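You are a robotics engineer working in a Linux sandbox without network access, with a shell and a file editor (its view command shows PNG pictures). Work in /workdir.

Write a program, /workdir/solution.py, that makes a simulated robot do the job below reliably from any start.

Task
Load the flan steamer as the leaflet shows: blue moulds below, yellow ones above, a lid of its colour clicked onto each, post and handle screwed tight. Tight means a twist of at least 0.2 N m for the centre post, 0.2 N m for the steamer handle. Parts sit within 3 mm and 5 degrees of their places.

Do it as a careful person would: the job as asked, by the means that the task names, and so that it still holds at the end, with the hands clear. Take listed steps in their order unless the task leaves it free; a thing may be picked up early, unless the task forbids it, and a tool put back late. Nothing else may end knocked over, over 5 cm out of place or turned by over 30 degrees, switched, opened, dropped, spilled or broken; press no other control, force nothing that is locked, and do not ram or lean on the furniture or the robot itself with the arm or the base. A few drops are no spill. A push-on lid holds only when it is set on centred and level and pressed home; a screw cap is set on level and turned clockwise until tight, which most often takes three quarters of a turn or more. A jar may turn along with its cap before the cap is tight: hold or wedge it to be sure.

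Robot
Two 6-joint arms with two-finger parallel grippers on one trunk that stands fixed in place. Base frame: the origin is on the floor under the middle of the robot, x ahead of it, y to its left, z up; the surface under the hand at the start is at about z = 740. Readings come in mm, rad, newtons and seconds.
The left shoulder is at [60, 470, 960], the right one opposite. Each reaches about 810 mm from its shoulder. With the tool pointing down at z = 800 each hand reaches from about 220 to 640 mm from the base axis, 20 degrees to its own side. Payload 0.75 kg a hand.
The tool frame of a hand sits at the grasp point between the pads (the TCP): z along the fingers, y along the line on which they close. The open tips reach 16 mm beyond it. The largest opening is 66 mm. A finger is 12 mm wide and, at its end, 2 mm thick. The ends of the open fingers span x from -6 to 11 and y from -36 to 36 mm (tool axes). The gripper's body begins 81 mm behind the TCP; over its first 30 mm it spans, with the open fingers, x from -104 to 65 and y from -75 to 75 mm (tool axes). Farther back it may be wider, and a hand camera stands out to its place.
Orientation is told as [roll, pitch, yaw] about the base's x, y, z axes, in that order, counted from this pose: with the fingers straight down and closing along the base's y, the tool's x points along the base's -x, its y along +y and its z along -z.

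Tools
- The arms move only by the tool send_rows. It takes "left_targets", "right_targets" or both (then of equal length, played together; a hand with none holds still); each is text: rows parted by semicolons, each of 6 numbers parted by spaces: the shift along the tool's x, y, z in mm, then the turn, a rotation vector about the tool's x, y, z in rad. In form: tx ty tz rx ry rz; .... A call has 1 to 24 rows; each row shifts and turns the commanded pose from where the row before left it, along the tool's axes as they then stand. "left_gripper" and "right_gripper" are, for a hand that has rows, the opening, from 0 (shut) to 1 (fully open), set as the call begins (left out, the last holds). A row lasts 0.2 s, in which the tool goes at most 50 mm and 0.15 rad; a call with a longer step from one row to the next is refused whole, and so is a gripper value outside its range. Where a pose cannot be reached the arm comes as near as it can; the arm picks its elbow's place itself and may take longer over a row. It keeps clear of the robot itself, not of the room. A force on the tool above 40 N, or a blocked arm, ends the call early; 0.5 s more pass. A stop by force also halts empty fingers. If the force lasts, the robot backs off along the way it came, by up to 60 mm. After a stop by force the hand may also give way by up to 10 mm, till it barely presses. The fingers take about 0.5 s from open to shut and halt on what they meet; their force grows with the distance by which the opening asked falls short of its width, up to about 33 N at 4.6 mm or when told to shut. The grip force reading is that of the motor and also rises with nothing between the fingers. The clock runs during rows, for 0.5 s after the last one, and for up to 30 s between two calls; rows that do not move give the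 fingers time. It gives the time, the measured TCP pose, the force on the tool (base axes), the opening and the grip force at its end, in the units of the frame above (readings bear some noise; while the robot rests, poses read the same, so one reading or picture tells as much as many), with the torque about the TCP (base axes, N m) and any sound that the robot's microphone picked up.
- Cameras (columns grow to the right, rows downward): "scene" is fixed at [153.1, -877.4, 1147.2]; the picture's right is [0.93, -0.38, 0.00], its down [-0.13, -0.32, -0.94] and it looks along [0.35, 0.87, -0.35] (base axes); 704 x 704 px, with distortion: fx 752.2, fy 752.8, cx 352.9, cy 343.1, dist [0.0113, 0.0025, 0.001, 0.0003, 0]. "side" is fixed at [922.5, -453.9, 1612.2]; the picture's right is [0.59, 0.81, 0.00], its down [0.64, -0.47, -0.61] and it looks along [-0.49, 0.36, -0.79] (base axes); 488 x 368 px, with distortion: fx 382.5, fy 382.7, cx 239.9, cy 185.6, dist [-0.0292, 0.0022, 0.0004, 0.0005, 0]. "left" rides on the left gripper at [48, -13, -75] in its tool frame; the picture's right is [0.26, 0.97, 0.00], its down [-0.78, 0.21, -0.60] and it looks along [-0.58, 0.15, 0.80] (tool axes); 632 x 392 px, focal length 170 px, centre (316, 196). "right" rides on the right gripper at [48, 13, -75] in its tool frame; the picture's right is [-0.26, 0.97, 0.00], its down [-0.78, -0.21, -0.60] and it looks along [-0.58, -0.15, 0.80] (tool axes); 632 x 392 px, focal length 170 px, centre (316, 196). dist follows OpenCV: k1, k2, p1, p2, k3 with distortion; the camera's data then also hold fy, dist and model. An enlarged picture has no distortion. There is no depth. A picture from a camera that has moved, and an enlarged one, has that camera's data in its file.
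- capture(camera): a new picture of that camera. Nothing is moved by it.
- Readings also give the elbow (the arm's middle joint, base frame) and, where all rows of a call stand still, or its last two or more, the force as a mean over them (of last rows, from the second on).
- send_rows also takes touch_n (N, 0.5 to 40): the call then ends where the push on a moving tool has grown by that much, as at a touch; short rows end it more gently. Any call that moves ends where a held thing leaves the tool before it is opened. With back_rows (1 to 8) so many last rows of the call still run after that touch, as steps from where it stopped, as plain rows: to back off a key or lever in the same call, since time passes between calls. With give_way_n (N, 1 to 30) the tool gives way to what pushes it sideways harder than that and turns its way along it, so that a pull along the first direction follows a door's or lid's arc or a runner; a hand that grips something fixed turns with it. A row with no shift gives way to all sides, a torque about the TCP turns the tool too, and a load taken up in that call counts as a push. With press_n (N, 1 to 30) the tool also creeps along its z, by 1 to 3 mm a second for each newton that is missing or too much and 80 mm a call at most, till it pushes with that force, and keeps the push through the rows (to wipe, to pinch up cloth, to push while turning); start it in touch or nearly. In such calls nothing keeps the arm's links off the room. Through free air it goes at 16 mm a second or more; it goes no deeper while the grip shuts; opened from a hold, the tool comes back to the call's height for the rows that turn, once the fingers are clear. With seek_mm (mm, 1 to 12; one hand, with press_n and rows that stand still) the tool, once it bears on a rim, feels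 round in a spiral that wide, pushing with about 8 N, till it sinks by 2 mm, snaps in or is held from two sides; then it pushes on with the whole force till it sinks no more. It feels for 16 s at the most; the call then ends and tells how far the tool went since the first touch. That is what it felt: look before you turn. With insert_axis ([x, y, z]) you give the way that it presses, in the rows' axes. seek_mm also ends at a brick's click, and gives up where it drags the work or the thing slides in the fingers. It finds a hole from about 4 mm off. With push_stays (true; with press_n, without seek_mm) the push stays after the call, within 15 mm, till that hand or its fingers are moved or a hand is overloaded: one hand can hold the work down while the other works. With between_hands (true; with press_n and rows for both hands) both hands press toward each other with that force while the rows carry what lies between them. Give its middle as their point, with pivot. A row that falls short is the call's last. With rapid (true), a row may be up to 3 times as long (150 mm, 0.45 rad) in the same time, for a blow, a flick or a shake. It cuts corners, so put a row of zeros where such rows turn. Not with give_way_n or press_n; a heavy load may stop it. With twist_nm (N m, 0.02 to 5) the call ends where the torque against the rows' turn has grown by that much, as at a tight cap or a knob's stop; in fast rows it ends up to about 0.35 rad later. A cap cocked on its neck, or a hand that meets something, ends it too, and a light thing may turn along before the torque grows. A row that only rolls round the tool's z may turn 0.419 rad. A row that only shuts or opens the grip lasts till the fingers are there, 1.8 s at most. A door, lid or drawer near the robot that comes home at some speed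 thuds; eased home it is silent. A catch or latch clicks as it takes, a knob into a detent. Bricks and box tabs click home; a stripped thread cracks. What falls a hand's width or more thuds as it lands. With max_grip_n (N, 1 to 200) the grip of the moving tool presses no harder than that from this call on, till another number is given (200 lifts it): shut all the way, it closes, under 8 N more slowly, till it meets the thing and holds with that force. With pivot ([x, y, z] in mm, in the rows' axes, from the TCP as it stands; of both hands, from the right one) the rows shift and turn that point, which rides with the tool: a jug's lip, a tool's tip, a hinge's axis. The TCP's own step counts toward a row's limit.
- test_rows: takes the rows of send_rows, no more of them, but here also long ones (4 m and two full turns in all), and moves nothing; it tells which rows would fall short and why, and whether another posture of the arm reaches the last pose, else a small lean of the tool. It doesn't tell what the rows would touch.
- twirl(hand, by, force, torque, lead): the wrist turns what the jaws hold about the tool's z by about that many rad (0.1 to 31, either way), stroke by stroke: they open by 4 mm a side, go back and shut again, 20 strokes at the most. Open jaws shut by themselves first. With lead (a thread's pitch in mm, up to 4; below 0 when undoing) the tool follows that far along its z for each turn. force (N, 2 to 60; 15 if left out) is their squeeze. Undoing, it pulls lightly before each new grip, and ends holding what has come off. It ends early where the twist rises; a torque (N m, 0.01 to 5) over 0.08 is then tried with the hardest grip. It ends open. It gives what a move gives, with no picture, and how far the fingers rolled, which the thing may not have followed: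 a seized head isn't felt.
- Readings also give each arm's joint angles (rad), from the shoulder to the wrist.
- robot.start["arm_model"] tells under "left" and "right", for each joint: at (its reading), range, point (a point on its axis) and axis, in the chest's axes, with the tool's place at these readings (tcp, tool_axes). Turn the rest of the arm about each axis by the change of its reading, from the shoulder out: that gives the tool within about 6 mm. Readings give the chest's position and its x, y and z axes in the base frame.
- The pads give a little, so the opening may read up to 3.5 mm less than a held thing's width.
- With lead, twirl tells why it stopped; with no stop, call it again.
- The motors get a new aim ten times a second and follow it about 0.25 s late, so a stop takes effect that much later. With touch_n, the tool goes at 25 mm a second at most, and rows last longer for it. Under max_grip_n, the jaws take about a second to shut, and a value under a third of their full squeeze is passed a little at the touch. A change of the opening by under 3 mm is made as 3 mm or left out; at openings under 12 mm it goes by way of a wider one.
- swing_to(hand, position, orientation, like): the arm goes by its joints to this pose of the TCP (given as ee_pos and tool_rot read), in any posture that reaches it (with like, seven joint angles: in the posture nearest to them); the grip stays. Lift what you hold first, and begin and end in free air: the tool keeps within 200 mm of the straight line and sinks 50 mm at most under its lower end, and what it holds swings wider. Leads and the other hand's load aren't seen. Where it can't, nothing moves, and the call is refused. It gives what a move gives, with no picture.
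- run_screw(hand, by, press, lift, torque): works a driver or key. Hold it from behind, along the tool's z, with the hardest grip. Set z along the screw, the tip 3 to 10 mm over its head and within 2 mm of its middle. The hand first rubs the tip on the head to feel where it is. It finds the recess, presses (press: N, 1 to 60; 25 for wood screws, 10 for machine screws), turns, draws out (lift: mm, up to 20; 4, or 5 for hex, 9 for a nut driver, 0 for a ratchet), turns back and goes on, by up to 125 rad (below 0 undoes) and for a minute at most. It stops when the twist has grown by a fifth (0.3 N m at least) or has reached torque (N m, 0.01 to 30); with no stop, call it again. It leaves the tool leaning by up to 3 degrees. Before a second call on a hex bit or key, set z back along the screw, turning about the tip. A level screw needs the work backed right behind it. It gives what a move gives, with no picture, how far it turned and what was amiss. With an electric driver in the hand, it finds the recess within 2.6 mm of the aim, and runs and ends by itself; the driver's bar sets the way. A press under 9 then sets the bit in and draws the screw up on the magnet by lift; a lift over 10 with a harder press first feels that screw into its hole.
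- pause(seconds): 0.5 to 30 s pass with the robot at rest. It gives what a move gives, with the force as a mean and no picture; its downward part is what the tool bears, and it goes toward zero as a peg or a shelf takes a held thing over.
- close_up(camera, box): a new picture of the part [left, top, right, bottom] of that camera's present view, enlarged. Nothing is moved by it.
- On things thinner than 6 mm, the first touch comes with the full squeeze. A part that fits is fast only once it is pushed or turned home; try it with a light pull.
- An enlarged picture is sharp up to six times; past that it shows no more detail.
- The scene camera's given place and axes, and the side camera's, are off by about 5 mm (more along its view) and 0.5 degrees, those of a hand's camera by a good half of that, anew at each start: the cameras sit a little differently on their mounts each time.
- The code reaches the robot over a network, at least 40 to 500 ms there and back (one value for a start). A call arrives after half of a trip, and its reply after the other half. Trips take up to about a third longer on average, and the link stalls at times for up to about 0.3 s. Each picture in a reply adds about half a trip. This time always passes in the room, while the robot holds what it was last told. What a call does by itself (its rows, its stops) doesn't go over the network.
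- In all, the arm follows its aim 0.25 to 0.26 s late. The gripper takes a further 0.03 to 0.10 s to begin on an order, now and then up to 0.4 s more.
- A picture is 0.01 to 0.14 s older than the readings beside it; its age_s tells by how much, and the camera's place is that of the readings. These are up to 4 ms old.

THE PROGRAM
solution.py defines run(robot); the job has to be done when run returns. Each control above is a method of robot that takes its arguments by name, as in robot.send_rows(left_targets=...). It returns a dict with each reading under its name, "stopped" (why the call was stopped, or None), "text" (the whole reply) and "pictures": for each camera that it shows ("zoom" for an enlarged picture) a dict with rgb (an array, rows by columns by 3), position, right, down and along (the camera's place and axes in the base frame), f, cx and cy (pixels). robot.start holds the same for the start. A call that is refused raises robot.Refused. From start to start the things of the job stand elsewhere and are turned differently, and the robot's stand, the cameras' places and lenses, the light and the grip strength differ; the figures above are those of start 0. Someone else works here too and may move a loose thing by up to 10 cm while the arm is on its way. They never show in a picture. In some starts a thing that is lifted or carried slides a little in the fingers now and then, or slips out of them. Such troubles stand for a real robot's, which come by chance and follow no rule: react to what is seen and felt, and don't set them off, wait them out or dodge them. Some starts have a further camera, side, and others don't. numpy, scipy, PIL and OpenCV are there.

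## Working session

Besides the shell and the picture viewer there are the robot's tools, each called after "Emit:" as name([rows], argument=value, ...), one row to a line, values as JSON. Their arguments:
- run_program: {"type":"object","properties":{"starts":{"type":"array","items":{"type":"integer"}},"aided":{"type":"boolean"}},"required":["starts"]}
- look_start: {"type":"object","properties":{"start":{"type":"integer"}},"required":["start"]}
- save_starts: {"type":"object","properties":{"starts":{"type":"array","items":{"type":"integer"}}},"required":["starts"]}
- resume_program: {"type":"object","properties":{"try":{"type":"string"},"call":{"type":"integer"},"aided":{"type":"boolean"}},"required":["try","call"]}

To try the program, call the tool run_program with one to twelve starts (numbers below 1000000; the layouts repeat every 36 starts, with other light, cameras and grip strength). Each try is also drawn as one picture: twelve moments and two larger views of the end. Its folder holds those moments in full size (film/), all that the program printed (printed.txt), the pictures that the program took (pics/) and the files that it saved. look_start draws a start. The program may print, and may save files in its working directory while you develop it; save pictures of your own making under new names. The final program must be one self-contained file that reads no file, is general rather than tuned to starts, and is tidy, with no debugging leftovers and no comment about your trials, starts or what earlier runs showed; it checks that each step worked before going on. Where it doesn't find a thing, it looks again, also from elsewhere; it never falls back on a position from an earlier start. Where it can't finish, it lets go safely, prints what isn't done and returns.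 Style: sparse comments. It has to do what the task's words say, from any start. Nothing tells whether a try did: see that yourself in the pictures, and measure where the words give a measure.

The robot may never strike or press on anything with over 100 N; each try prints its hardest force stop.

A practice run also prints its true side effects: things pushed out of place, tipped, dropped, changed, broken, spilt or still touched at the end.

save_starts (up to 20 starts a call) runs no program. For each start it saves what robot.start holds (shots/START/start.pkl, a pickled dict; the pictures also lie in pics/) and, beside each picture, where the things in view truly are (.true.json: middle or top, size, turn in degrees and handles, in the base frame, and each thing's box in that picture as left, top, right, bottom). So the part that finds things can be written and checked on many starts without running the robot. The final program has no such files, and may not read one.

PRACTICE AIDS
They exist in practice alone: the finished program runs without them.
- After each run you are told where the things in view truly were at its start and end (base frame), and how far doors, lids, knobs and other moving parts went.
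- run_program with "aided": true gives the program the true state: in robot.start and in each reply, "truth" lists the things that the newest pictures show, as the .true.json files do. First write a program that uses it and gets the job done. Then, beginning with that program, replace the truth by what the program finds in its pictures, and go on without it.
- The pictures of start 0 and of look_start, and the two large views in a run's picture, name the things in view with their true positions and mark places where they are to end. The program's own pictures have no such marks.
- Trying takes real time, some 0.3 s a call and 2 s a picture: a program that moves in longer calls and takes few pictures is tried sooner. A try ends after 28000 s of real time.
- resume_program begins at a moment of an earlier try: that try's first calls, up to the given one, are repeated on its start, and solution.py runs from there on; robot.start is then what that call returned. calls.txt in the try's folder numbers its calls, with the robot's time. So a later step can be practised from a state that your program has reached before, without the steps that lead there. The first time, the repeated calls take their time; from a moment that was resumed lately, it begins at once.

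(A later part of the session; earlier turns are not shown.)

```bash
cd /workdir/dev; wc -l p*.py; cat p2_arm.py
```

```text
   411 p1_v2.py
   412 p1_vision.py
   318 p2_arm.py
   467 p3_task.py
   354 p3_v1.py
   447 p3_v2.py
   563 p4_job.py
   551 p4_v2.py
    17 play.py
    17 plot.py
  3557 total


# ---------------------------------------------------------------- the arms

TIP = np.array([3.5, 0.0, 16.0])
FULL_WIDTH, WRIST, REACH = 66.0, 200.0, 590.0
JOINTS = [0, 1, 3, 4, 5, 6]
STIFFNESS = np.array([43, 250, 227, 10, 37, 10]) * 1e3
DOWN = np.diag([-1.0, 1.0, -1.0])


class Trouble(Exception):
    """A step went wrong and has to be taken again."""


class Stopped(Trouble):
    """The robot ended a move by itself."""


def tool_axes(azimuth, tilt):
    """Fingers down, then tilted outward about the line on which they close."""
    return rot([0, 0, azimuth]) @ rot([0, -tilt, 0]) @ DOWN


def azimuth_of(hand):
    return np.arctan2(-hand[0, 1], hand[1, 1])


def finger(side, width, heights=(0, 45, 62)):
    return TIP + [(x, side * (width / 2 + y), -h) for h in heights for x in (-4.8 - 0.34 * h, 4.8 + 0.21 * h)
                  for y in (0.09 * h, 2.4 + 0.4 * h)]


def blinds(width):
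    """The parts of the hand that its camera sees, as convex clouds."""
    root = ((17, -32), (24, -38), (28, -47), (28, -70), (-26, -70), (-22, -45))
    return [*(finger(side, width) for side in (1, -1)), block((-32, -76, -68), (20, 76, -68), 200),
            *(np.array([(x, side * (width / 2 + y), z) for x, z in root for y in (8, 27)]) for side in (1, -1))]


def block(low, high, step=16):
    axes = [np.linspace(a, b, int(np.ceil((b - a) / step)) + 1) for a, b in zip(low, high)]
    return np.array(np.meshgrid(*axes)).reshape(3, -1).T


HAND_BODY = np.r_[block((-32, -76, -102), (28, 76, -68)), block((28, -25, -92), (65, 25, -62)),
                  block((-110, -25, -138), (-32, 25, -88), 26), block((-33, -36, -230), (33, 36, -102), 33)]


def hand_cloud(width):
    heights = np.arange(0, 80, 8)
    return np.r_[HAND_BODY, finger(1, width, heights), finger(-1, width, heights)]


def blend(A, B, part):
    return nudged(A, part * difference(B, A))


class Arm:
    """One arm. `hand` is its true pose, from the joint readings and their offsets as learnt from pictures."""

    def __init__(self, robot, name):
        self.robot, self.name, self.side = robot, name, 1 if name == "left" else -1
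        start, model = robot.start, robot.start["arm_model"][name]
        chest = frame(start["chest position"], orthonormal(np.transpose(start["chest axes"])))
        self.home, self.limits = np.array(model["at"])[JOINTS], np.array(model["range"])[JOINTS]
        self.points = apply(chest, model["point"])[JOINTS]
        self.axes = np.array(model["axis"])[JOINTS] @ chest[:3, :3].T
        self.axes /= np.linalg.norm(self.axes, axis=1)[:, None]
        self.tool = chest @ frame(model["tcp"], orthonormal(np.transpose(model["tool_axes"])))
        self.shoulder = self.points[1]
        self.offsets, self.variance = np.zeros(6), np.diag(np.array([5, 12, 12, 50, 50, 40]) ** 2 * 1e-6)
        self.extra_lag, self.origin = np.zeros((2, 6)), np.zeros(3)
        self.load, self.snapped, self.mount_found = None, False, False
        self.take(start)
        self.aim = self.q.copy()
        s = self.side
        self.mount = frame((48.1, -12.85 * s, -75), orthonormal(
            [[0.2562 * s, -0.7758, -0.5767], [0.9666, 0.2057 * s, 0.1527 * s], [0, -0.5966, 0.8025]]))

    def take(self, reply):
        self.reply = reply
        self.q = np.array(reply[self.name + "_joint angles"])[JOINTS]
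        self.width = reply[self.name + "_width"]
        self.snapped |= any(sound in str(reply.get("heard")) for sound in ("snap", "click"))
        record(self, reply)  #D
        return reply

    @property
    def hand(self):
        return self.fk(self.q + self.offsets)

    def chain(self, q):
        T, axes, points = np.eye(4), [], []
        for axis, point, angle in zip(self.axes, self.points, q - self.home):
            axes.append(T[:3, :3] @ axis)
            points.append(apply(T, point))
            R = rot(axis * angle)
            T = T @ frame(point - R @ point, R)
        return T @ self.tool, np.array(axes), np.array(points)

    def fk(self, q):
        return self.chain(q)[0]

    def jacobian(self, q, point):
        _, axes, points = self.chain(q)
        return np.r_[np.cross(axes, point - points).T, axes.T]

    def ik(self, goal, q):
        """Joint readings at which the hand truly has this pose, or None."""
        q = q + self.offsets
        for _ in range(30):
            pose = self.fk(q)
            step = np.linalg.lstsq(self.jacobian(q, pose[:3, 3]), difference(goal, pose), rcond=None)[0]
            q = q + step / max(1, np.abs(step).max() / 0.3)
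            if np.abs(step).max() < 1e-4:
                return q - self.offsets
        return None

    def allows(self, q, margin):
        """Whether the joints keep this share of their margins from the limits and from a straight or twisted wrist."""
        room = np.ptp(self.limits, axis=1) / 2 - margin * np.array([0.14, 0.025, 0.14, 0.14, 0.14, 0.14])
        return (q is not None and q[4] > 0.15 + 0.15 * margin and abs(q[3]) < 1.8 - 0.5 * margin
                and (np.abs(q - self.limits.mean(1)) < room).all())

    def stretch(self, goal):
        return np.linalg.norm(goal[:3, 3] - WRIST * goal[:3, 2] - self.shoulder)

    def posture(self, goal):
        bearing = self.bearing(goal[:3, 3] - WRIST * goal[:3, 2])
        guess = np.array([-self.side * bearing, 0.5, 1.3, 0, 1.2, self.side * wrap(azimuth_of(goal) - bearing)])
        return self.ik(goal, guess)

    def reaches(self, goal, extra=0):
        """With a load in hand, less is kept in reserve than for a plan."""
        return (self.stretch(goal) <= min(REACH + extra + 9 * bool(self.load), REACH + 11)
                and self.allows(self.posture(goal), 0.6 if self.load else 1))

    def forearm(self, hand):
        """Points under the forearm, taken as level."""
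        wrist = hand[:3, 3] - WRIST * hand[:3, 2]
        return np.array([wrist - polar(back, self.bearing(wrist), 45) for back in range(0, 200, 30)])

    def shift(self, by):
        self.points, self.shoulder, self.origin = self.points + by, self.shoulder + by, self.origin + by
        self.tool = frame(by) @ self.tool

    def bearing(self, point):
        return np.arctan2(point[1] - self.shoulder[1], point[0] - self.shoulder[0])

    def calibrate(self, fit, height):
        """Learns the joints' offsets from a thing known to stand level at this height; gives the change of pose."""
        before, pose = self.hand, fit.pose
        H = self.jacobian(self.q + self.offsets, pose[:3, 3])[2:5]
        noise = np.linalg.inv(fit.information + fit.prior)[2:5, 2:5] * 4 + np.diag([2.0, 0.006, 0.006]) ** 2
        error = np.array([height - pose[2, 3], pose[1, 2], -pose[0, 2]])
        gain = self.variance @ H.T @ np.linalg.inv(H @ self.variance @ H.T + noise)
        self.offsets = self.offsets + gain @ error
        self.variance = (np.eye(6) - gain @ H) @ self.variance + np.diag([0, 0.3, 0.3, 0.6, 0.6, 0.3]) ** 2 * 1e-6
        return self.hand @ inv(before)

    def find_mount(self, picture):
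        """Corrects the camera's place on the hand by the outlines of the fingertips."""
        view, lines = View(picture, self.mount), []
        for side in (1, -1):
            corner = finger(side, self.width, (0, 34))
            for a, b, n in ((7, 3, 30), (2, 0, 12), (0, 4, 30)):
                along = np.linspace(0.1, 0.9, n)[:, None] * (corner[b] - corner[a])
                lines.append(np.c_[corner[a] + along, np.tile(side * (corner[a] - corner[b]), (n, 1))])
        points, tangents = np.hsplit(np.concatenate(lines), 2)
        normals = (view.project(points + 1e-3 * tangents) - view.project(points))[:, ::-1] * [1, -1]
        normals /= np.linalg.norm(normals, axis=1)[:, None]
        shifts, scale = block([-14] * 3, [14] * 3, 1.4), view.scale(TIP)
        uv = view.project((points[::3] + shifts[:, None]).reshape(-1, 3)).reshape(len(shifts), -1, 2)
        outside, inside = (cv2.remap(view.look, (uv + s * scale * normals[::3]).astype(np.float32), None,
                                     cv2.INTER_LINEAR, borderMode=cv2.BORDER_REPLICATE) for s in (1.4, -1.4))
        contrast = 2 * np.linalg.norm((outside - inside)[..., :2], axis=2) + np.maximum(outside - inside, 0)[..., 2]
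        eye, prior = self.mount[:3, 3], np.diag(1 / np.array([6, 6, 6, 0.008, 0.008, 0.008]) ** 2)
        change = np.r_[shifts[np.minimum(contrast, 0.45).sum(1).argmax()], 0, 0, 0]
        for reach in (2.5, 1.5, 1, 1, 1):
            reach, moved = int(np.ceil(reach * scale)), apply(nudged(frame(eye), change), points - eye)
            offsets = view.match(view.project(moved), normals, np.zeros_like(points), reach)
            weight = np.nan_to_num(2 / (1 + (2 * offsets / reach) ** 2) ** 2)
            J = view.jacobian(moved, normals, eye + change[:3])
            change += np.linalg.solve(J.T * weight @ J + prior, J.T @ np.nan_to_num(weight * offsets) - prior @ change)
        self.mount_found = np.mean(np.abs(offsets) < 0.4 * scale) > 0.8 and np.abs(change[3:]).max() < 0.8 * DEG
        log("mount", self.name, change * [1, 1, 1, 57, 57, 57], np.mean(np.abs(offsets) < 0.4 * scale))  #D
        if self.mount_found:
            self.mount = frame(eye) @ inv(nudged(frame(eye), change)) @ self.mount

    def view(self, points=None):
        """A picture of the hand's camera, enlarged to show the given points."""
        camera, zoom = self.hand @ self.mount, 1
        lens = self.robot.start["pictures"][self.name]
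        size = np.array(lens["rgb"].shape[1::-1])
        if points is not None:
            local = apply(inv(camera), points)
            uv = np.clip(local[:, :2] / np.maximum(local[:, 2:], 3) * lens["f"] + [lens["cx"], lens["cy"]], 0, size)
            zoom = min((size / (np.ptp(uv, axis=0) + 10)).min(), 5.5)
        if zoom > 1.2:
            half = size / zoom / 2
            middle = np.clip((uv.min(0) + uv.max(0)) / 2, half, size - half)
            box = [int(round(v)) for v in (*(middle - half), *(middle + half))]
            picture = self.robot.close_up(camera=self.name, box=box)["pictures"]["zoom"]
        else:
            picture = self.robot.capture(camera=self.name)["pictures"][self.name]
        return View(picture, camera, [apply(self.hand, cloud) for cloud in blinds(self.width)])

    def lag(self, q, rising):
        """How far each joint's command lies from the joint, as friction and weight hold it back."""
        lever = apart(self.chain(q)[2][4], self.shoulder)
        up, down = [4.5, -0.016 * lever, -2, 2.5, 3, 5], [-4.5, -0.07 * lever, -19, -2.5, -3, -5]
        return np.where(rising, up, down) * 1e-3 + np.where(rising, self.extra_lag[1], self.extra_lag[0])

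    def sync(self, q=None):
        """Sets the commanded pose outright, which rows then count from."""
        q = self.q if q is None else q
        aim = q + (self.lag(q, True) + self.lag(q, False)) / 2
        pose = frame(-self.origin) @ self.fk(aim)
        R = pose[:3, :3] @ DOWN
        angles = [np.arctan2(R[2, 1], R[2, 2]), -np.arcsin(R[2, 0]), np.arctan2(R[1, 0], R[0, 0])]
        reply = self.robot.swing_to(hand=self.name, position=pose[:3, 3].tolist(),
                                    orientation=[float(a) for a in angles], like=np.insert(q, 2, 0).tolist())
        self.aim = aim
        self.take(reply)

    def untwist(self):
        """Takes an arm that has got into a bad posture up into free air and swings it into an easy one."""
        for _ in range(int(max(TABLE + 300 - self.hand[2, 3], 0) / 40)):
            rows = "%.2f %.2f %.2f 0 0 0" % tuple(40 * UP @ self.hand[:3, :3])
            self.take(self.robot.send_rows(**{self.name + "_targets": rows}))
        bearing = self.bearing(self.hand[:3, 3])
        self.sync(self.posture(frame(self.shoulder + polar(400, bearing, 80), tool_axes(bearing, 0))))

    def send(self, rows, width=None, **options):
        if width is not None:
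            options[self.name + "_gripper"] = float(np.clip(width / FULL_WIDTH, 0, 1))
        options[self.name + "_targets"] = "; ".join(" ".join(f"{v:.5f}" for v in row) for row in rows)
        reply = self.take(self.robot.send_rows(**options))
        if reply["stopped"]:
            self.aim = self.q.copy()
        if self.load and self.width < 0.6 * self.load.kind.width:
            raise Trouble(f"the {self.load.kind.name} slipped out of the fingers")
        if reply["stopped"] and "torque" not in str(reply["stopped"]):
            raise Stopped(f"the {self.name} hand was {reply['stopped']}")
        if "out of reach" in reply["text"]:
            raise Stopped(f"the {self.name} hand fell short")
        return reply

    def play(self, rows, width, **options):
        """Sends any number of rows; tells whether all were run."""
        return not any(self.send(rows[k:k + 24], width, **options)["stopped"] for k in range(0, len(rows), 24))

    def grip(self, width, rows=1, **options):
        return self.send(np.zeros((rows, 6)), width, **options)

    def path(self, goals, pace):
        """Joint readings along straight lines through the goals, one for each row, or None."""
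        path, pose = [self.q], self.hand
        for goal in goals:
            step = difference(goal, pose)
            n = int(np.ceil(max(np.linalg.norm(step[:3]) / pace, np.linalg.norm(step[3:]) / 0.14, 1)))
            parts = [*np.arange(n + 1) / n]
            while len(parts) > 1:
                q = self.ik(blend(pose, goal, parts[1]), path[-1])
                if q is not None and np.abs(q - path[-1]).max() > 0.25 and parts[1] - parts[0] > 0.1 / n:
                    parts.insert(1, (parts[0] + parts[1]) / 2)
                elif self.allows(q, 0.1):
                    path, parts = [*path, q], parts[1:]
                else:
                    return None
            pose = goal
        return path[1:]

    def move(self, *goals, pace=40.0, focus=TIP, width=None, free=True, **options):
        """Moves through the goals, placing the point `focus` of the hand as exactly as the joints allow."""
        path = self.path(goals, pace)
        if path is None:
            raise Trouble(f"the {self.name} hand can't reach {goals[-1][:3, 3].round()}")
        # The wrist's joints stick and slip, so small turns are left out and the others make up for them.
        idle = np.abs(np.array(path) - self.q).max(0) < [0, 0, 0, 0.01, 0.01, 0.015]
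        for q in path:
            J = self.jacobian(q + self.offsets, apply(self.fk(q + self.offsets), focus))[:3]
            q[:3] += np.linalg.solve(J[:, :3], J @ (idle * (q - self.q)))
            q[idle] = self.q[idle]
        at, first, rows, rising, moved = self.q.copy(), self.q, [], np.zeros(6, bool), np.zeros(6)
        for q in path:
            going = np.abs(q - at) > 0.0009
            moved = np.where(going & (rising != (q > at)), 0, moved) + going * np.abs(q - at)
            rising, at = np.where(going, q > at, rising), np.where(going, q, at)
            aim = np.where(going, q + self.lag(q, rising), self.aim)
            rows += self.rows(self.fk(self.aim), self.fk(aim))
            self.aim = aim
        if self.play(rows + [np.zeros(6)], width, **options) and free:
            miss = np.clip(at - self.q, -0.012, 0.012) * np.where(moved > 0.012, 0.35, 0.1 * (moved > 0))
            self.extra_lag += miss * np.where([~rising, rising], 1, 0.25)
        log("  move", self.name[0], len(rows), apply(self.hand, focus) - apply(goals[-1], focus), "dq", ((self.q - at) * 1e3).round(), "by", ((at - first) * 1e3).round(), "F", self.reply[self.name + "_wrist_force"], level=2)  #D

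    def roll(self, angle, width=None, pace=0.41, **options):
        """Turns the last joint alone; clockwise from above for a hand that points down."""
        n = int(abs(angle) / pace) + 1
        self.aim = self.aim - [0, 0, 0, 0, 0, self.side * angle]
        self.play([[0, 0, 0, 0, 0, angle / n]] * n + [np.zeros(6)], width, **options)

    def push(self, force, focus=TIP, rows=3):
        """Bears on what the point `focus` of the hand touches with this force, by the joints' own springiness."""
        torque = force @ self.jacobian(self.q + self.offsets, apply(self.hand, focus))[:3]
        rising, falling = self.lag(self.q, True), self.lag(self.q, False)
        share = 0.5 + 0.5 * np.tanh(torque / STIFFNESS / 0.02)
        aim = self.q + share * rising + (1 - share) * falling + torque / STIFFNESS
        rows, self.aim = self.rows(self.fk(self.aim), self.fk(aim), rows), aim
        return self.send(rows)

    @staticmethod
    def rows(A, B, least=1):
        step = difference(B, A)
        n = max(int(max(np.linalg.norm(step[:3]) / 49.5, np.linalg.norm(step[3:]) / 0.148)) + 1, least)
        return [(step.reshape(2, 3) @ blend(A, B, k / n)[:3, :3]).ravel() / n for k in range(n)]
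```

```bash
cd /workdir/dev; sed -n 1,420p p4_job.py
```

```text
# ---------------------------------------------------------------- the job

TILTS = np.array([15, 10, 20, 5, 25, 0, 30, 35, 40, 45, 50, 55, -15, -25, -35, -45]) * DEG
LYING, LYING_TILTS = 82 * DEG, np.array([90, 75, 105, 60, 120, -90, -75, -105, -60, -120]) * DEG
TURNS = np.arange(72) * 5 * DEG
COSTS = (1.15, 2.0, 4.0, 12.0)
NUDGES = [np.zeros(3), *(polar(r, a) for r, n in ((1.8, 6), (3.6, 10)) for a in np.arange(n) * 2 * np.pi / n)]
STOREYS = (("blue", POST_KIND), ("yellow", HANDLE_KIND))
FULL_KIND = Kind("full steamer", Shape((AXIS, (86, 0, "steel", 86, 158, "steel", 63, 174, "steel", 0, 174))), 0)
TIGHT = 0.36  # N m as read, with the wrist's own friction
FREE_RUN = 17.5  # rad of thread before a screw comes near its seat


def grasp_of(kind, tilt, turn=0.0):
    """The hand's pose in the frame of the thing that it pinches."""
    R = tool_axes(turn, tilt)
    return frame(kind.pinch * UP - R @ kind.pad, R)


def about(point, angle):
    return upright(point, angle) @ frame(-point)


class Seat:
    """A place for a thing: on a part of the steamer or, with no base, on the table."""

    def __init__(self, kind, base, at, axes=np.eye(3)):
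        self.kind, self.base, self.at, self.axes = kind, base, np.array(at, float), axes

    def pose(self, turn=0.0):
        pose = (self.base.pose if self.base else np.eye(4)) @ frame(self.at, self.axes @ rot(turn * UP))
        on_stud = self.base and self.kind in (RACK_KIND, *SCREWS)
        return upright(pose[:3, 3], yaw_of(pose)) if on_stud else pose

    def root(self):
        """The rack or pan by which the seat is found."""
        thing = self.base
        while thing.kind not in (RACK_KIND, PAN_KIND):
            thing = thing.base
        return thing

    def surroundings(self, margin):
        root, spot = self.root(), self.pose()[:3, 3]
        points = apply(root.pose, block((-84, -84, 0), (84, 84, 0), 14))
        return points[(np.hypot(*(points - spot).T[:2]) < 72 + margin) & (np.hypot(*(points - root.at).T[:2]) < 85 + margin)]

    def takes(self, pose, across=2.6, up=2.6, lean=5 * DEG):
        off = inv(self.pose()) @ pose
        return apart(off[:3, 3], (0, 0)) < across and abs(off[2, 3]) < up and lean_of(off) < lean


class Job(Bench):
    handle_ready = False

    # ---- planning

    def fits(self, arm, hand, thing, pose, base, margin):
        """Whether the open hand can come down to this pose, where it holds the thing, and rise again."""
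        if arm.stretch(hand) > REACH + 11:
            return False
        kind, there = thing.kind, Thing(thing.kind, pose)
        others = self.around(hand[:3, 3], thing, within=420)
        fingers = apply(hand, hand_cloud(kind.gape)[len(HAND_BODY):])
        body = np.r_[apply(hand, HAND_BODY), arm.forearm(hand)]
        in_room = (body @ [1, 0, -0.4] + 0.4 * TABLE < max(pose[0, 3] + 20, 650)).all()  # the leaflet leans back
        return (in_room and body[:, 1].max() < max(pose[1, 3] + 90, 700)
                and headroom(body, pillars([*others, there]), margin) > margin / 2
                and headroom(fingers, pillars(t for t in others if t is not base), margin / 3) > 0.5
                and arm.reaches(hand) and arm.reaches(raised(hand, thing.shape.height - kind.pinch + 48), 7))

    def posture(self, arm, thing, pose, grasp, base=None):
        """The cost and the angle of the easiest turn of the grasp about the thing's axis."""
        hands = np.array([pose @ upright((0, 0, 0), turn) @ grasp for turn in TURNS])
        easy = tool_axes(arm.bearing(pose[:3, 3]), 15 * DEG)
        costs = np.arccos(np.clip(((hands[:, :3, :3] * easy).sum((1, 2)) - 1) / 2, -1, 1)) + 3 * np.abs(hands[:, 2, 1])
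        order = [k for k in np.argsort(costs) if abs(hands[k, 2, 1]) < 0.22 and hands[k, 2, 2] < -0.5]
        for margin, extra in ((14, 0), (6, 1.0)):
            for k in order:
                if self.fits(arm, hands[k], thing, pose, base, margin):
                    return costs[k] + extra + max(arm.stretch(hands[k]) - 550, 0) / 150, TURNS[k]
        return np.inf, None

    def plan(self, thing, seats, most, tilts=TILTS):
        """The best (arm, grasp, seat) that takes the thing straight to one of the seats below this cost, or None."""
        best = most, None
        for arm in self.arms:
            for tilt in tilts:
                if abs(tilt - TILTS[0]) >= best[0]:
                    continue
                cost, turn = self.posture(arm, thing, thing.level(), grasp_of(thing.kind, tilt))
                for seat in seats if cost < best[0] else ():
                    total = cost + self.posture(arm, thing, seat.pose(), grasp_of(thing.kind, tilt), seat.base)[0]
                    if total < best[0]:
                        best = total, (arm, grasp_of(thing.kind, tilt, turn), seat)
        return best[1]

    def handy(self, thing, pose):
        """Whether the thing can be taken with ease, even past the full steamer; standing, by the arm nearest the pan."""
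        self.things.append(Thing(FULL_KIND, self.pan.pose))
        point, tilts = (self.pan.at, (15, 25, 35)) if lean_of(pose) < 45 * DEG else (pose[:3, 3], (50, 55))
        arm = self.nearest_arm(point)
        easy = all(any(self.posture(arm, thing, frame(polar(extra, arm.bearing(pose[:3, 3]))) @ pose,
                                    grasp_of(thing.kind, tilt * DEG))[0] < 0.8 for tilt in tilts)
                   for extra in (20, 0))
        self.things.pop()
        return easy

    def spare_seats(self, thing, lying=False):
        """Free and handy places on the table, the best first; to lie there, the foot points toward the arm."""
        columns, shape = pillars(t for t in self.things if t is not thing)[1:], thing.shape
        spots, tried = block((300, -200 - 220 * lying, TABLE), (600, 620, TABLE), 12), []
        room = (np.linalg.norm(spots[:, None, :2] - columns[:, :2], axis=2) - columns[:, 2]).min(1)
        room -= max(shape.radius, shape.height / 2 * lying)
        for k in np.argsort(np.linalg.norm(spots[:, :2] - thing.at[:2], axis=1) + 15 * np.maximum(55 - room, 0)):
            if room[k] > 14 and all(apart(spots[k], spot) > 35 for spot in tried):
                tried.append(spots[k])
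                for swing in (0, 0.55, -0.55)[:1 + 2 * lying]:
                    R = rot(polar(LYING * lying, self.nearest_arm(spots[k]).bearing(spots[k]) + swing + np.pi / 2))
                    foot = spots[k] - R[:, 2] * [1, 1, 0] * shape.height / 2 - (shape.outline @ R[2]).min() * UP
                    if self.handy(thing, frame(foot, R)):
                        yield Seat(thing.kind, None, foot, R)

    # ---- moving a thing

    def take_hold(self, arm, thing, grasp, look):
        kind = thing.kind
        clear = thing.cloud()[:, 2].max() - apply(thing.pose @ grasp, TIP)[2] + 8
        self.travel(arm, raised(thing.level() @ grasp, clear + 30), kind.gape)
        look(30)
        if thing.base is None:
            self.review(arm)
        for _ in range(3):
            arm.move(raised(thing.pose @ grasp, clear), pace=20)
            look(6)
            if apart(apply(arm.hand, TIP), apply(thing.pose @ grasp, TIP)) < 2.5:
                break
        arm.move(thing.pose @ grasp, pace=20)
        if arm.hand[2, 3] > (thing.pose @ grasp)[2, 3] + 6:  # the fingertips bear on something
            arm.move(raised(arm.hand, 2), free=False)

    def close(self, arm, thing):
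        arm.grip(0, 2)
        log("gripped", thing.kind.name, arm.width, arm.reply[arm.name + "_gripper_force"])  #D
        if abs(arm.width - thing.kind.width) > 5.5:
            words = f"the fingers missed the {thing.kind.name}"
            raise Trouble(words) if thing.base else self.doubt(thing, words)

    def pick(self, arm, thing, grasp, learn=True):
        self.take_hold(arm, thing, grasp, lambda search: self.sight(arm, thing, search, learn))
        self.close(arm, thing)
        held = inv(arm.hand) @ thing.pose
        thing.held = frame((0, -apply(held, thing.kind.pinch * UP)[1], 0)) @ held
        arm.load, thing.floor = thing, None
        arm.move(raised(arm.hand, 25), pace=15)
        self.sight_load(arm, arm.view(thing.cloud(8, arm.hand @ thing.held)))

    def bring(self, arm, seat):
        """Takes the load to just above the seat; gives the function that tells the hand's pose for a height."""
        thing = arm.load
        turn = self.posture(arm, thing, seat.pose(), inv(thing.held), seat.base)[1]
        if turn is None:
            raise Trouble(f"the {thing.kind.name} can't be set down as it is held")
        goal = lambda height: raised(seat.pose(turn), height) @ inv(thing.held)
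        self.travel(arm, goal(18 + thing.kind.engage if seat.base else 55), focus=thing.held[:3, 3])
        return goal

    def look_at_seat(self, arm, seat, search, touching=False):
        thing, root = arm.load, seat.root()
        view = arm.view(np.r_[seat.surroundings(search), thing.cloud(5, arm.hand @ thing.held)])
        seen = self.sight_load(arm, view)
        if thing.kind is not RACK_KIND:
            self.sight_family(arm, view, root, search, steady=len(self.family(root)) > 3 and not touching)
        elif search > 10:  # a rack hides its seat, so only a clear change counts
            fit = self.fit_family(view, root, search)
            if fit.good(0.6, 60) and apart(fit.pose[:3, 3], root.at) > 6:
                self.carry_along(root, fit.pose)
        log("   off", difference(thing.pose, seat.pose())[:5] * [1, 1, 1, 57, 57])  #D
        return seen

    def insert(self, arm, seat):
        thing, engage = arm.load, arm.load.kind.engage
        goal = self.bring(arm, seat)
        self.look_at_seat(arm, seat, 30)
        for _ in range(4):
            arm.move(goal(engage + 4), pace=12, focus=thing.held[:3, 3])
            self.look_at_seat(arm, seat, 3)
            if seat.takes(thing.pose, 0.9, engage + 8, 2 * DEG):
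                break
        for k, nudge in enumerate(NUDGES if thing.kind is RACK_KIND else NUDGES[:7]):
            if k:
                arm.move(raised(arm.hand, 3), frame(nudge) @ goal(engage + 3), pace=8, focus=thing.held[:3, 3])
            for _ in range(2):
                arm.move(frame(nudge) @ goal(max(engage - 8, -2)), pace=6, focus=thing.held[:3, 3], free=False)
                miss = (arm.hand @ thing.held)[:3, 3] - seat.pose()[:3, 3]
                log("   down", k, miss, arm.reply[arm.name + "_wrist_force"])  #D
                if miss[2] < engage - 2.8 or k or apart(miss, nudge) < 0.8:
                    break
                nudge = -miss * [1, 1, 0]
            if miss[2] < engage - 2.8:
                if engage > 8:
                    arm.move(frame(nudge) @ goal(-2), pace=8, focus=thing.held[:3, 3], free=False)
                if not self.look_at_seat(arm, seat, 3, True) and thing.kind in SCREWS:
                    break
                if seat.takes(thing.pose, 4, 3, 6 * DEG):
                    return
        raise Trouble(f"the {thing.kind.name} doesn't go into its place")

    def let_go(self, arm, thing):
        arm.load = None
        arm.grip(thing.kind.gape, 2)
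        arm.move(raised(arm.hand, thing.shape.height - thing.kind.pinch + 40), pace=15)

    def set_aside(self, arm, seats):
        thing = arm.load
        for seat in seats:
            if self.posture(arm, thing, seat.pose(), inv(thing.held))[1] is not None:
                goal = self.bring(arm, seat)
                self.sight_load(arm, arm.view(thing.cloud(8, arm.hand @ thing.held)))
                self.review(arm)
                self.touch_down(arm, goal)
                thing.pose, thing.floor = arm.hand @ thing.held, TABLE if lean_of(seat.pose()) < DEG else None
                return self.let_go(arm, thing)
        self.touch_down(arm, lambda height, hand=arm.hand: raised(hand, height - headroom(
            thing.cloud(0, hand @ thing.held), pillars(t for t in self.things if t is not thing), 0)))
        thing.pose = arm.hand @ thing.held
        self.forget(thing)
        self.let_go(arm, thing)

    @staticmethod
    def touch_down(arm, goal):
        """Lowers the load in steps until the hand stays behind."""
        for height in (7, 1, -4, -9, -14):
            arm.move(goal(height), pace=12, focus=arm.load.held[:3, 3], free=height > 5)
            log("   touch", height, arm.hand[2, 3] - goal(0)[2, 3], arm.reply[arm.name + "_wrist_force"])  #D
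            if height < 5 and arm.hand[2, 3] - goal(height)[2, 3] > 2.8:
                break

    def relay(self, thing, most, lying=False):
        """Stands or lays a thing where it can be taken better; tells whether there was a way to, below this cost."""
        tilts = [tilt for tilt in (LYING_TILTS if lying else TILTS) if any(
            self.posture(arm, thing, thing.level(), grasp_of(thing.kind, tilt))[0] < most for arm in self.arms)]
        for seat in self.spare_seats(thing, lying) if tilts else ():
            plan = self.plan(thing, [seat], most, tilts)
            if plan:
                arm, grasp, _ = plan
                log("RELAY", thing.kind.name, thing.at, arm.name, seat.at, "lean", lean_of(thing.level()) / DEG, "lying" * lying, "tilt", np.arctan2(np.hypot(*grasp[:2, 2]), -grasp[2, 2]) / DEG)  #D
                self.tune(arm)
                self.pick(arm, thing, grasp)
                self.set_aside(arm, chain([seat], self.spare_seats(thing, lying)))
                return True
        return False

    def bring_forward(self, handle):
        """The handle's stand may lie where the full steamer bars the way to it."""
        if handle.floor and not self.handy(handle, handle.level()):
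            any(self.relay(handle, most) for most in COSTS)
        self.handle_ready = True

    # ---- the steps

    def mount(self, seats):
        """Puts one more loose thing into one of the seats."""
        kind = seats[0].kind
        for thing in self.loose(kind):
            for seat in seats:
                if seat.takes(thing.pose, 3.5, 3.5) and kind not in LID_KINDS.values():
                    return self.adopt(thing, seat)
        shoulder = self.nearest_arm(self.pan.at).shoulder
        thing = max(self.loose(kind), key=lambda t: apart(t.at, shoulder) + 1e4 * (t.floor is None))
        lean, handy = lean_of(thing.level()), self.handy(thing, thing.level())
        for most in COSTS:
            plan = lean < 30 * DEG and self.plan(thing, seats, most)
            if plan:
                break
            if (thing.floor is None or not handy) and self.relay(thing, most):
                return
            if most > 3 and lean > 45 * DEG and LYING in kind.leans and not handy and self.relay(thing, most, True):
                return
        else:
            raise self.doubt(thing, f"the {kind.name} can't be taken where it lies")
        arm, grasp, seat = plan
        log("MOUNT", kind.name, thing.at, arm.name, "tilt", np.arcsin(-grasp[2, 0]) / DEG, seat.at)  #D
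        self.tune(arm)
        if kind is RACK_KIND:
            self.look_at_stud(arm, thing, grasp, seat)
        self.pick(arm, thing, grasp, learn=kind is not RACK_KIND)
        arm.snapped = False
        self.insert(arm, seat)
        if kind in LID_KINDS.values():
            self.click_on(arm, seat)
            return self.let_go(arm, thing)
        thing.pose = arm.hand @ thing.held
        self.let_go(arm, thing)
        self.check(arm, thing, seat)

    def look_at_stud(self, arm, rack, grasp, seat):
        """Looks with the empty hand from where it will hold the rack, which then hides the stud."""
        turn, root = self.posture(arm, rack, seat.pose(), grasp, seat.base)[1], seat.root()
        for height, search in ((STUD + 50, 30), (STUD + 10, 4)):
            self.travel(arm, raised(seat.pose(turn) @ grasp, height), FULL_WIDTH)
            self.sight_family(arm, arm.view(root.cloud(search + 5)), root, search, learn=True)

    def click_on(self, arm, seat):
        """Presses the held lid until it clicks."""
        lid = arm.load
        for attempt in range(3):
            if attempt:
                self.insert(arm, seat)
            before, arm.load = arm.hand, None
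            try:
                for force in (8, 15, 21, 26, 30, 33):
                    if not arm.snapped:
                        arm.push(-force * UP, lid.kind.pad)
                        log("   press", force, arm.hand[:3, 3] - before[:3, 3], arm.reply[arm.name + "_wrist_force"], arm.snapped)  #D
            except Stopped:
                arm.sync()
                arm.move(before, pace=8, free=False)
            arm.push(-2 * UP, lid.kind.pad)
            if arm.snapped:
                return self.adopt(lid, seat)
            arm.load = lid
            arm.move(raised(before, 10), pace=10)
        raise Trouble(f"the {lid.kind.name} didn't click")

    def check(self, arm, thing, seat):
        """Looks whether the thing that was let go sits in its seat."""
        view, rack = arm.view(np.r_[seat.surroundings(12), thing.cloud(5)]), thing.kind is RACK_KIND
        if not rack:
            self.sight_family(arm, view, seat.root(), 4)
        guess = seat.pose(yaw_of(thing.pose) - yaw_of(seat.pose()))
        spread = (2, 1.5, 0.008, 0.03) if thing.kind in SCREWS else (3, 3, 0.03, 0.03)
        fit = self.fit(view, thing, guess, spread=spread, search=4, search_yaw=0.35 * rack)
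        show("check " + thing.kind.name, fit)  #D
        log("   placed", difference(fit.pose, guess) * [1, 1, 1, 57, 57, 57])  #D
        if not (fit.good(0.4 if thing.kind in SCREWS else 0.55) and seat.takes(fit.pose, 4 + 2 * rack, 4, 6 * DEG)):
            self.forget(thing)
            raise Trouble(f"the {thing.kind.name} doesn't sit in its place")
        thing.pose = fit.pose
        self.adopt(thing, seat)

    @staticmethod
    def adopt(thing, seat):
        """Counts the thing as a part of the steamer; a mould has some play in its ring."""
        pose = seat.pose(yaw_of(thing.pose) - yaw_of(seat.pose()))
        play = (thing.at - pose[:3, 3]) * [1, 1, 0] * (thing.kind in MOULD_KINDS.values())
        sunk = (LID_REST - LID_HOME) * UP * (thing.kind in LID_KINDS.values())
        thing.pose = frame(play / max(np.linalg.norm(play) / PLAY, 1) - sunk) @ pose
        thing.base, thing.home, thing.floor = seat.base, seat.at, None
        if thing.kind is RACK_KIND:
            thing.floor = TABLE + BOSS + (HUB + POST_HEAD) * (seat.base.kind is POST_KIND)

    def stroke(self, thing, least):
        """An arm and a tilt with which the thing can be turned about its axis, and half the angle of a stroke."""
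        pose = upright(thing.at)
        for half in [h for h in (2.75, 1.4, 1.0, 0.7, 0.5, 0.3) if h >= least or h == 0.3]:
            for tilt in np.array([0] if half > 2 else [5, 10, 15, 20, 25, 30, 35]) * DEG:
                for arm in sorted(self.arms, key=lambda arm: apart(arm.shoulder, thing.at)):
                    hands = [pose @ grasp_of(thing.kind, tilt, arm.bearing(thing.at) + part * half)
                             for part in (1, -1, 0.5, -0.5, 0)]
                    if all(self.fits(arm, hand, thing, pose, thing.base, 6) for hand in hands):
                        return arm, tilt, half
        raise Trouble(f"no hand can turn the {thing.kind.name}")

    def swing(self, arm, axis, angle, width=None, **options):
        """Turns the hand about an upright axis, anticlockwise."""
        n = int(abs(angle) / 0.135) + 1
        poses = [about(axis, angle * (k + 1) / n) @ arm.hand for k in range(n)]
        arm.move(*poses, width=width, free=width is not None, **options)

    def align(self, rack):
        """Turns the rack on its stud, by its hub or by a lid's knob, to stand to the pan's ears as the leaflet shows."""
        arm = self.nearest_arm(rack.at)
        self.tune(arm)
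        self.look_from(arm, rack.at, 330)
        view = arm.view(np.r_[rack.cloud(20), self.pan.cloud(22)])
        self.sight_family(arm, view, rack, 20)
        self.pan.pose = upright(self.pan.at, self.heading(view))
        angle, members = wrap(yaw_of(self.pan.pose) - yaw_of(rack.pose), 120 * DEG), self.family(rack)
        log("ALIGN", angle / DEG, rack.trims)  #D
        if abs(angle) < (2 + 0.8 * rack.trims) * DEG or rack.trims > 4:
            if abs(angle) > 5 * DEG:
                print(f"A rack stands turned by {abs(angle) / DEG:.0f} degrees from the leaflet's picture.")
            rack.aligned_with, rack.trims = len(members), 0
            return
        rack.trims += 1
        knobs = [t for t in members if t.kind in LID_KINDS.values()]
        if knobs:
            thing = min(knobs, key=lambda t: apart(t.at, arm.shoulder))
            tilt, (_, turn) = min(((tilt, self.posture(arm, thing, thing.pose, grasp_of(thing.kind, tilt), thing.base))
                                   for tilt in TILTS[:8]), key=lambda option: option[1][0])
            if turn is None:
                raise Trouble("no hand can turn the rack")
            angle = np.clip(angle, -0.3, 0.3)
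        else:
            thing, (arm, tilt, half) = rack, self.stroke(rack, 0.5)
            angle = np.clip(angle, -2 * half, 2 * half)
            turn = arm.bearing(rack.at) - angle / 2 - yaw_of(rack.pose)
        look = lambda search: self.sight_family(arm, arm.view(rack.cloud(search + 5)), rack, search)
        self.take_hold(arm, thing, grasp_of(thing.kind, tilt, turn), look)
        goal = yaw_of(rack.pose) + angle
        self.close(arm, thing)
        for _ in range(4):
            self.swing(arm, rack.at, angle)
            self.carry_along(rack, about(rack.at, angle * (abs(angle) > 0.07)) @ rack.pose)
            look(4)
            angle = wrap(goal - yaw_of(rack.pose))
            log("   left to turn", angle / DEG)  #D
            if abs(angle) < 0.9 * DEG:
                break
        self.let_go(arm, thing)

    def tighten(self, screw):
        """Runs the post or the handle down its thread stroke by stroke, then twists it tight in small steps."""
        rack, kind = screw.base, screw.kind
        arm, tilt, half = self.stroke(screw, 0)
        log("TIGHTEN", arm.name, tilt / DEG, half)  #D
        self.tune(arm)
```

```bash
cd /workdir/dev; sed -n 420,570p p4_job.py; cat full.py; cat build.py; cat lg.sh
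```

```text
        def look(search):
            self.sight_family(arm, arm.view(np.r_[rack.cloud(search), screw.cloud(5)]), rack, search)
            screw.pose = upright(screw.at, yaw_of(screw.pose))

        def turn_to(spin, width=None, pace=0.41, **options):
            """Spin counts anticlockwise from the arm's own bearing."""
            if tilt == 0:
                return arm.roll(arm.side * arm.q[5] - spin, width, pace, **options)
            now = wrap(azimuth_of(arm.hand) - arm.bearing(screw.at))
            poses = [upright(screw.at) @ grasp_of(kind, tilt, arm.bearing(screw.at) + s)
                     for s in np.linspace(now, spin, int(abs(spin - now) / min(pace, 0.135)) + 2)[1:]]
            arm.move(*poses, width=width, free=width is not None, **options)

        self.take_hold(arm, screw, grasp_of(kind, tilt, arm.bearing(screw.at) - yaw_of(screw.pose)), look)
        gape, limit = kind.width + 13, screw.turned + 2.5 * FREE_RUN
        while screw.turned < limit and not screw.tight:
            turn_to(half, gape)
            self.close(arm, screw)
            screw.turned += 2 * half
            turn_to(-half, pace=0.41 if screw.turned < FREE_RUN else 0.05, twist_nm=0.11)
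            log("   stroke", screw.turned, arm.q[5], arm.reply[arm.name + "_ft_torque"], arm.hand[:3, 3] - screw.at, arm.reply["stopped"])  #D
            if arm.reply["stopped"] or arm.reply[arm.name + "_ft_torque"][2] > 0.8 * TIGHT:
                arm.grip(gape)
                arm.sync()
                turn_to(min(half, 0.5), gape)
                self.close(arm, screw)
                screw.tight = self.twist_home(arm, screw, tilt)
            arm.grip(gape)
        screw.home = HUB * UP
        screw.pose = upright(apply(rack.pose, screw.home), yaw_of(screw.pose))
        self.let_go(arm, screw)
        if not screw.tight:
            raise Trouble(f"the {kind.name} doesn't get tight")

    def twist_home(self, arm, screw, tilt):
        """The post is twisted harder, so that it doesn't turn on with the upper rack when the handle gets tight."""
        twists, enough = [], 5 if screw.kind is POST_KIND else 2
        while len(twists) < 10 + enough and np.sum(np.array(twists) >= TIGHT) < enough:
            if tilt == 0:
                arm.roll(0.045)
            else:
                self.swing(arm, screw.at, -0.045)
            twists.append(arm.reply[arm.name + "_ft_torque"][2])
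        log("   twists", twists)  #D
        return np.sum(np.array(twists) >= TIGHT) >= 2

    def sitter(self, seat):
        return next((t for t in self.all(seat.kind) if t.base is seat.base
                     and apart(t.at, seat.pose()[:3, 3]) < 20), None)

    def to_do(self):
        """The first step of the leaflet that is not done: its words, and the call that takes it."""
        base, height = self.pan, BOSS
        for colour, screw_kind in STOREYS:
            seats = [Seat(RACK_KIND, base, height * UP)]
            rack = self.sitter(seats[0])
            if rack:
                seats = [Seat(MOULD_KINDS[colour], rack, ring) for ring in RINGS]
                if all(map(self.sitter, seats)):
                    seats = [Seat(LID_KINDS[colour], self.sitter(seat), LID_REST * UP) for seat in seats]
                if all(map(self.sitter, seats)):
                    seats = [Seat(screw_kind, rack, (HUB + THREAD) * UP)]
                if rack.aligned_with < len(self.family(rack)) in (1, 7):
                    return "turning the rack", self.align, rack
            free = [seat for seat in seats if not self.sitter(seat)]
            if free:
                return f"setting a {free[0].kind.name} in its place", self.mount, free
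            base, height = self.sitter(seats[0]), POST_HEAD
            if not base.tight:
                return f"tightening the {screw_kind.name}", self.tighten, base
            if not self.handle_ready and self.loose(HANDLE_KIND):
                return "bringing the handle within reach", self.bring_forward, self.loose(HANDLE_KIND)[0]
        return None

    def recover(self):
        """Frees the hands after a step that went wrong; a load is stood on the table."""
        for arm in self.arms:
            if arm in self.parked:
                continue
            thing = arm.load
            if thing and arm.width < 0.6 * thing.kind.width:
                thing.pose, arm.load = arm.hand @ thing.held, None
                self.forget(thing)
            if not arm.load and arm.width > 6:
                arm.grip(arm.width + 14, 2)
            if arm.path([raised(arm.hand, 45)], 15):
                arm.sync()
                if arm.hand[2, 3] < TABLE + 200:
                    arm.move(raised(arm.hand, 45), pace=15)
            else:
                arm.untwist()
            if arm.load:
                self.sight_load(arm, arm.view(thing.cloud(12, arm.hand @ thing.held)))
                self.set_aside(arm, self.spare_seats(thing, lean_of(inv(thing.held) @ frame(R=DOWN)) > 58 * DEG))

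    def work(self):
        """Gives None when all is done, else the step at which it gave up."""
        words, setbacks, upset, known = "finding the parts", 0, False, {kind: kind.count for kind in KINDS}
        while setbacks < 25:
            try:
                if upset:
                    self.recover()
                    upset = False
                if self.missing(PAN_KIND):
                    self.survey()
                for kind in KINDS:
                    if len(self.all(kind)) < known[kind]:
                        self.search(kind)
                    known[kind] = len(self.all(kind))
                mark(self, words)  #D
                if not self.to_do():
                    return None
                words, step, subject = self.to_do()
                if step == self.mount and not self.loose(subject[0].kind):
                    self.search(subject[0].kind)
                    if not self.loose(subject[0].kind):
                        return f"{words} (none was found)"
                step(subject)
            except (Trouble, self.robot.Refused) as trouble:
                print(f"While {words}: {trouble}.")
                log("TROUBLE", trouble)  #D
                setbacks, upset = setbacks + 1, True
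        return words

    def withdraw(self):
        """Takes both hands clear; a load that is left is set down first."""
        for attempt in range(3):
            try:
                if attempt or any(arm.load for arm in self.arms):
                    self.recover()
                for arm in self.arms:
                    if arm not in self.parked:
                        self.park(arm)
                return
            except (Trouble, self.robot.Refused) as trouble:
                print(f"While withdrawing: {trouble}.")


def run(robot):
    job = Job(robot)
    undone = job.work()
    job.withdraw()
    print(f"Not done: {undone}, and all that follows." if undone else "The steamer is loaded.")
def compare(job, reply):
    T = reply.get('truth', [])
    for t in job.things:
        c = apply(t.pose, [0, 0, t.shape.height / 2]); u = min(T, key=lambda u: apart(u['centre'], c)) if T else None
        log('THING', t.kind.name, t.at, 'yaw %.1f' % (yaw_of(t.pose) / DEG), *((u['name'], c - u['centre']) if u and apart(u['centre'], c) < 45 else ()))
_log, TROUBLES = log, []
def log(*a, **k):
    _log(*a, **k)
    if a[0] == "TROUBLE":
        TROUBLES.append(str(a[1])[:28])
        if TROUBLES[-6:].count(TROUBLES[-1]) >= 4 and "slipped" not in TROUBLES[-1] + str(a[1]): raise SystemExit
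_mark = mark
def mark(job, name):
    if name == "finding the parts": compare(job, job.robot.start)
    log("TRUTH", *["%s(%.1f %.1f %.1f y%.1f t%.1f)" % (t["name"].split()[-1], t["centre"][0], t["centre"][1], t["foot_top_z"][0], t["yaw"], t["tilt"]) for t in job.robot.seen if apart(t["centre"], job.pan.at) < 100])
    _mark(job, name)
    if "STOP" in globals() and STOP(job): raise SystemExit
def run(robot):
    job = restore(robot) if "STATE" in globals() else Job(Counted(robot))
    try:
        undone = job.work()
    except SystemExit:
        return print("stopped")
    job.withdraw()
    r = snap(job.robot, "end", job.pan.at + [0, 0, 100], 260)
    print(f"Not done: {undone}" if undone else "The steamer is loaded.", "t", job.left.reply["time"], "calls", job.robot.calls)
import sys,re
final='final' in sys.argv; extra=[a for a in sys.argv[1:] if a.endswith('.py')]
rd=lambda f:open('/workdir/dev/'+f).read()
s=rd('p1_vision.py')+rd('p2_arm.py')+rd('p3_task.py')+rd('p4_job.py')
if final: s=''.join(l for l in s.splitlines(True) if not l.rstrip().endswith('#D'))
else: s+='\n\n'+rd('dbg.py')+rd('hooks.py')+''.join('\n\n'+rd(e) for e in extra)
for a in sys.argv[1:]:
    if a.endswith('.pkl'):
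        import base64,zlib; s+='\nSTATE = %r\n'%base64.b64encode(zlib.compress(open(a,'rb').read()))
compile(s,'solution.py','exec'); open('/workdir/solution.py','w').write(s); print(len(s.splitlines()),'lines')
#!/bin/bash
grep -v "TEXT\|^   slid\|  move\|TRUTH\|   settle " /workdir/runs/$1/log.txt | sed 's/ {.swing_to.*//' | cut -c1-${2:-170}
```

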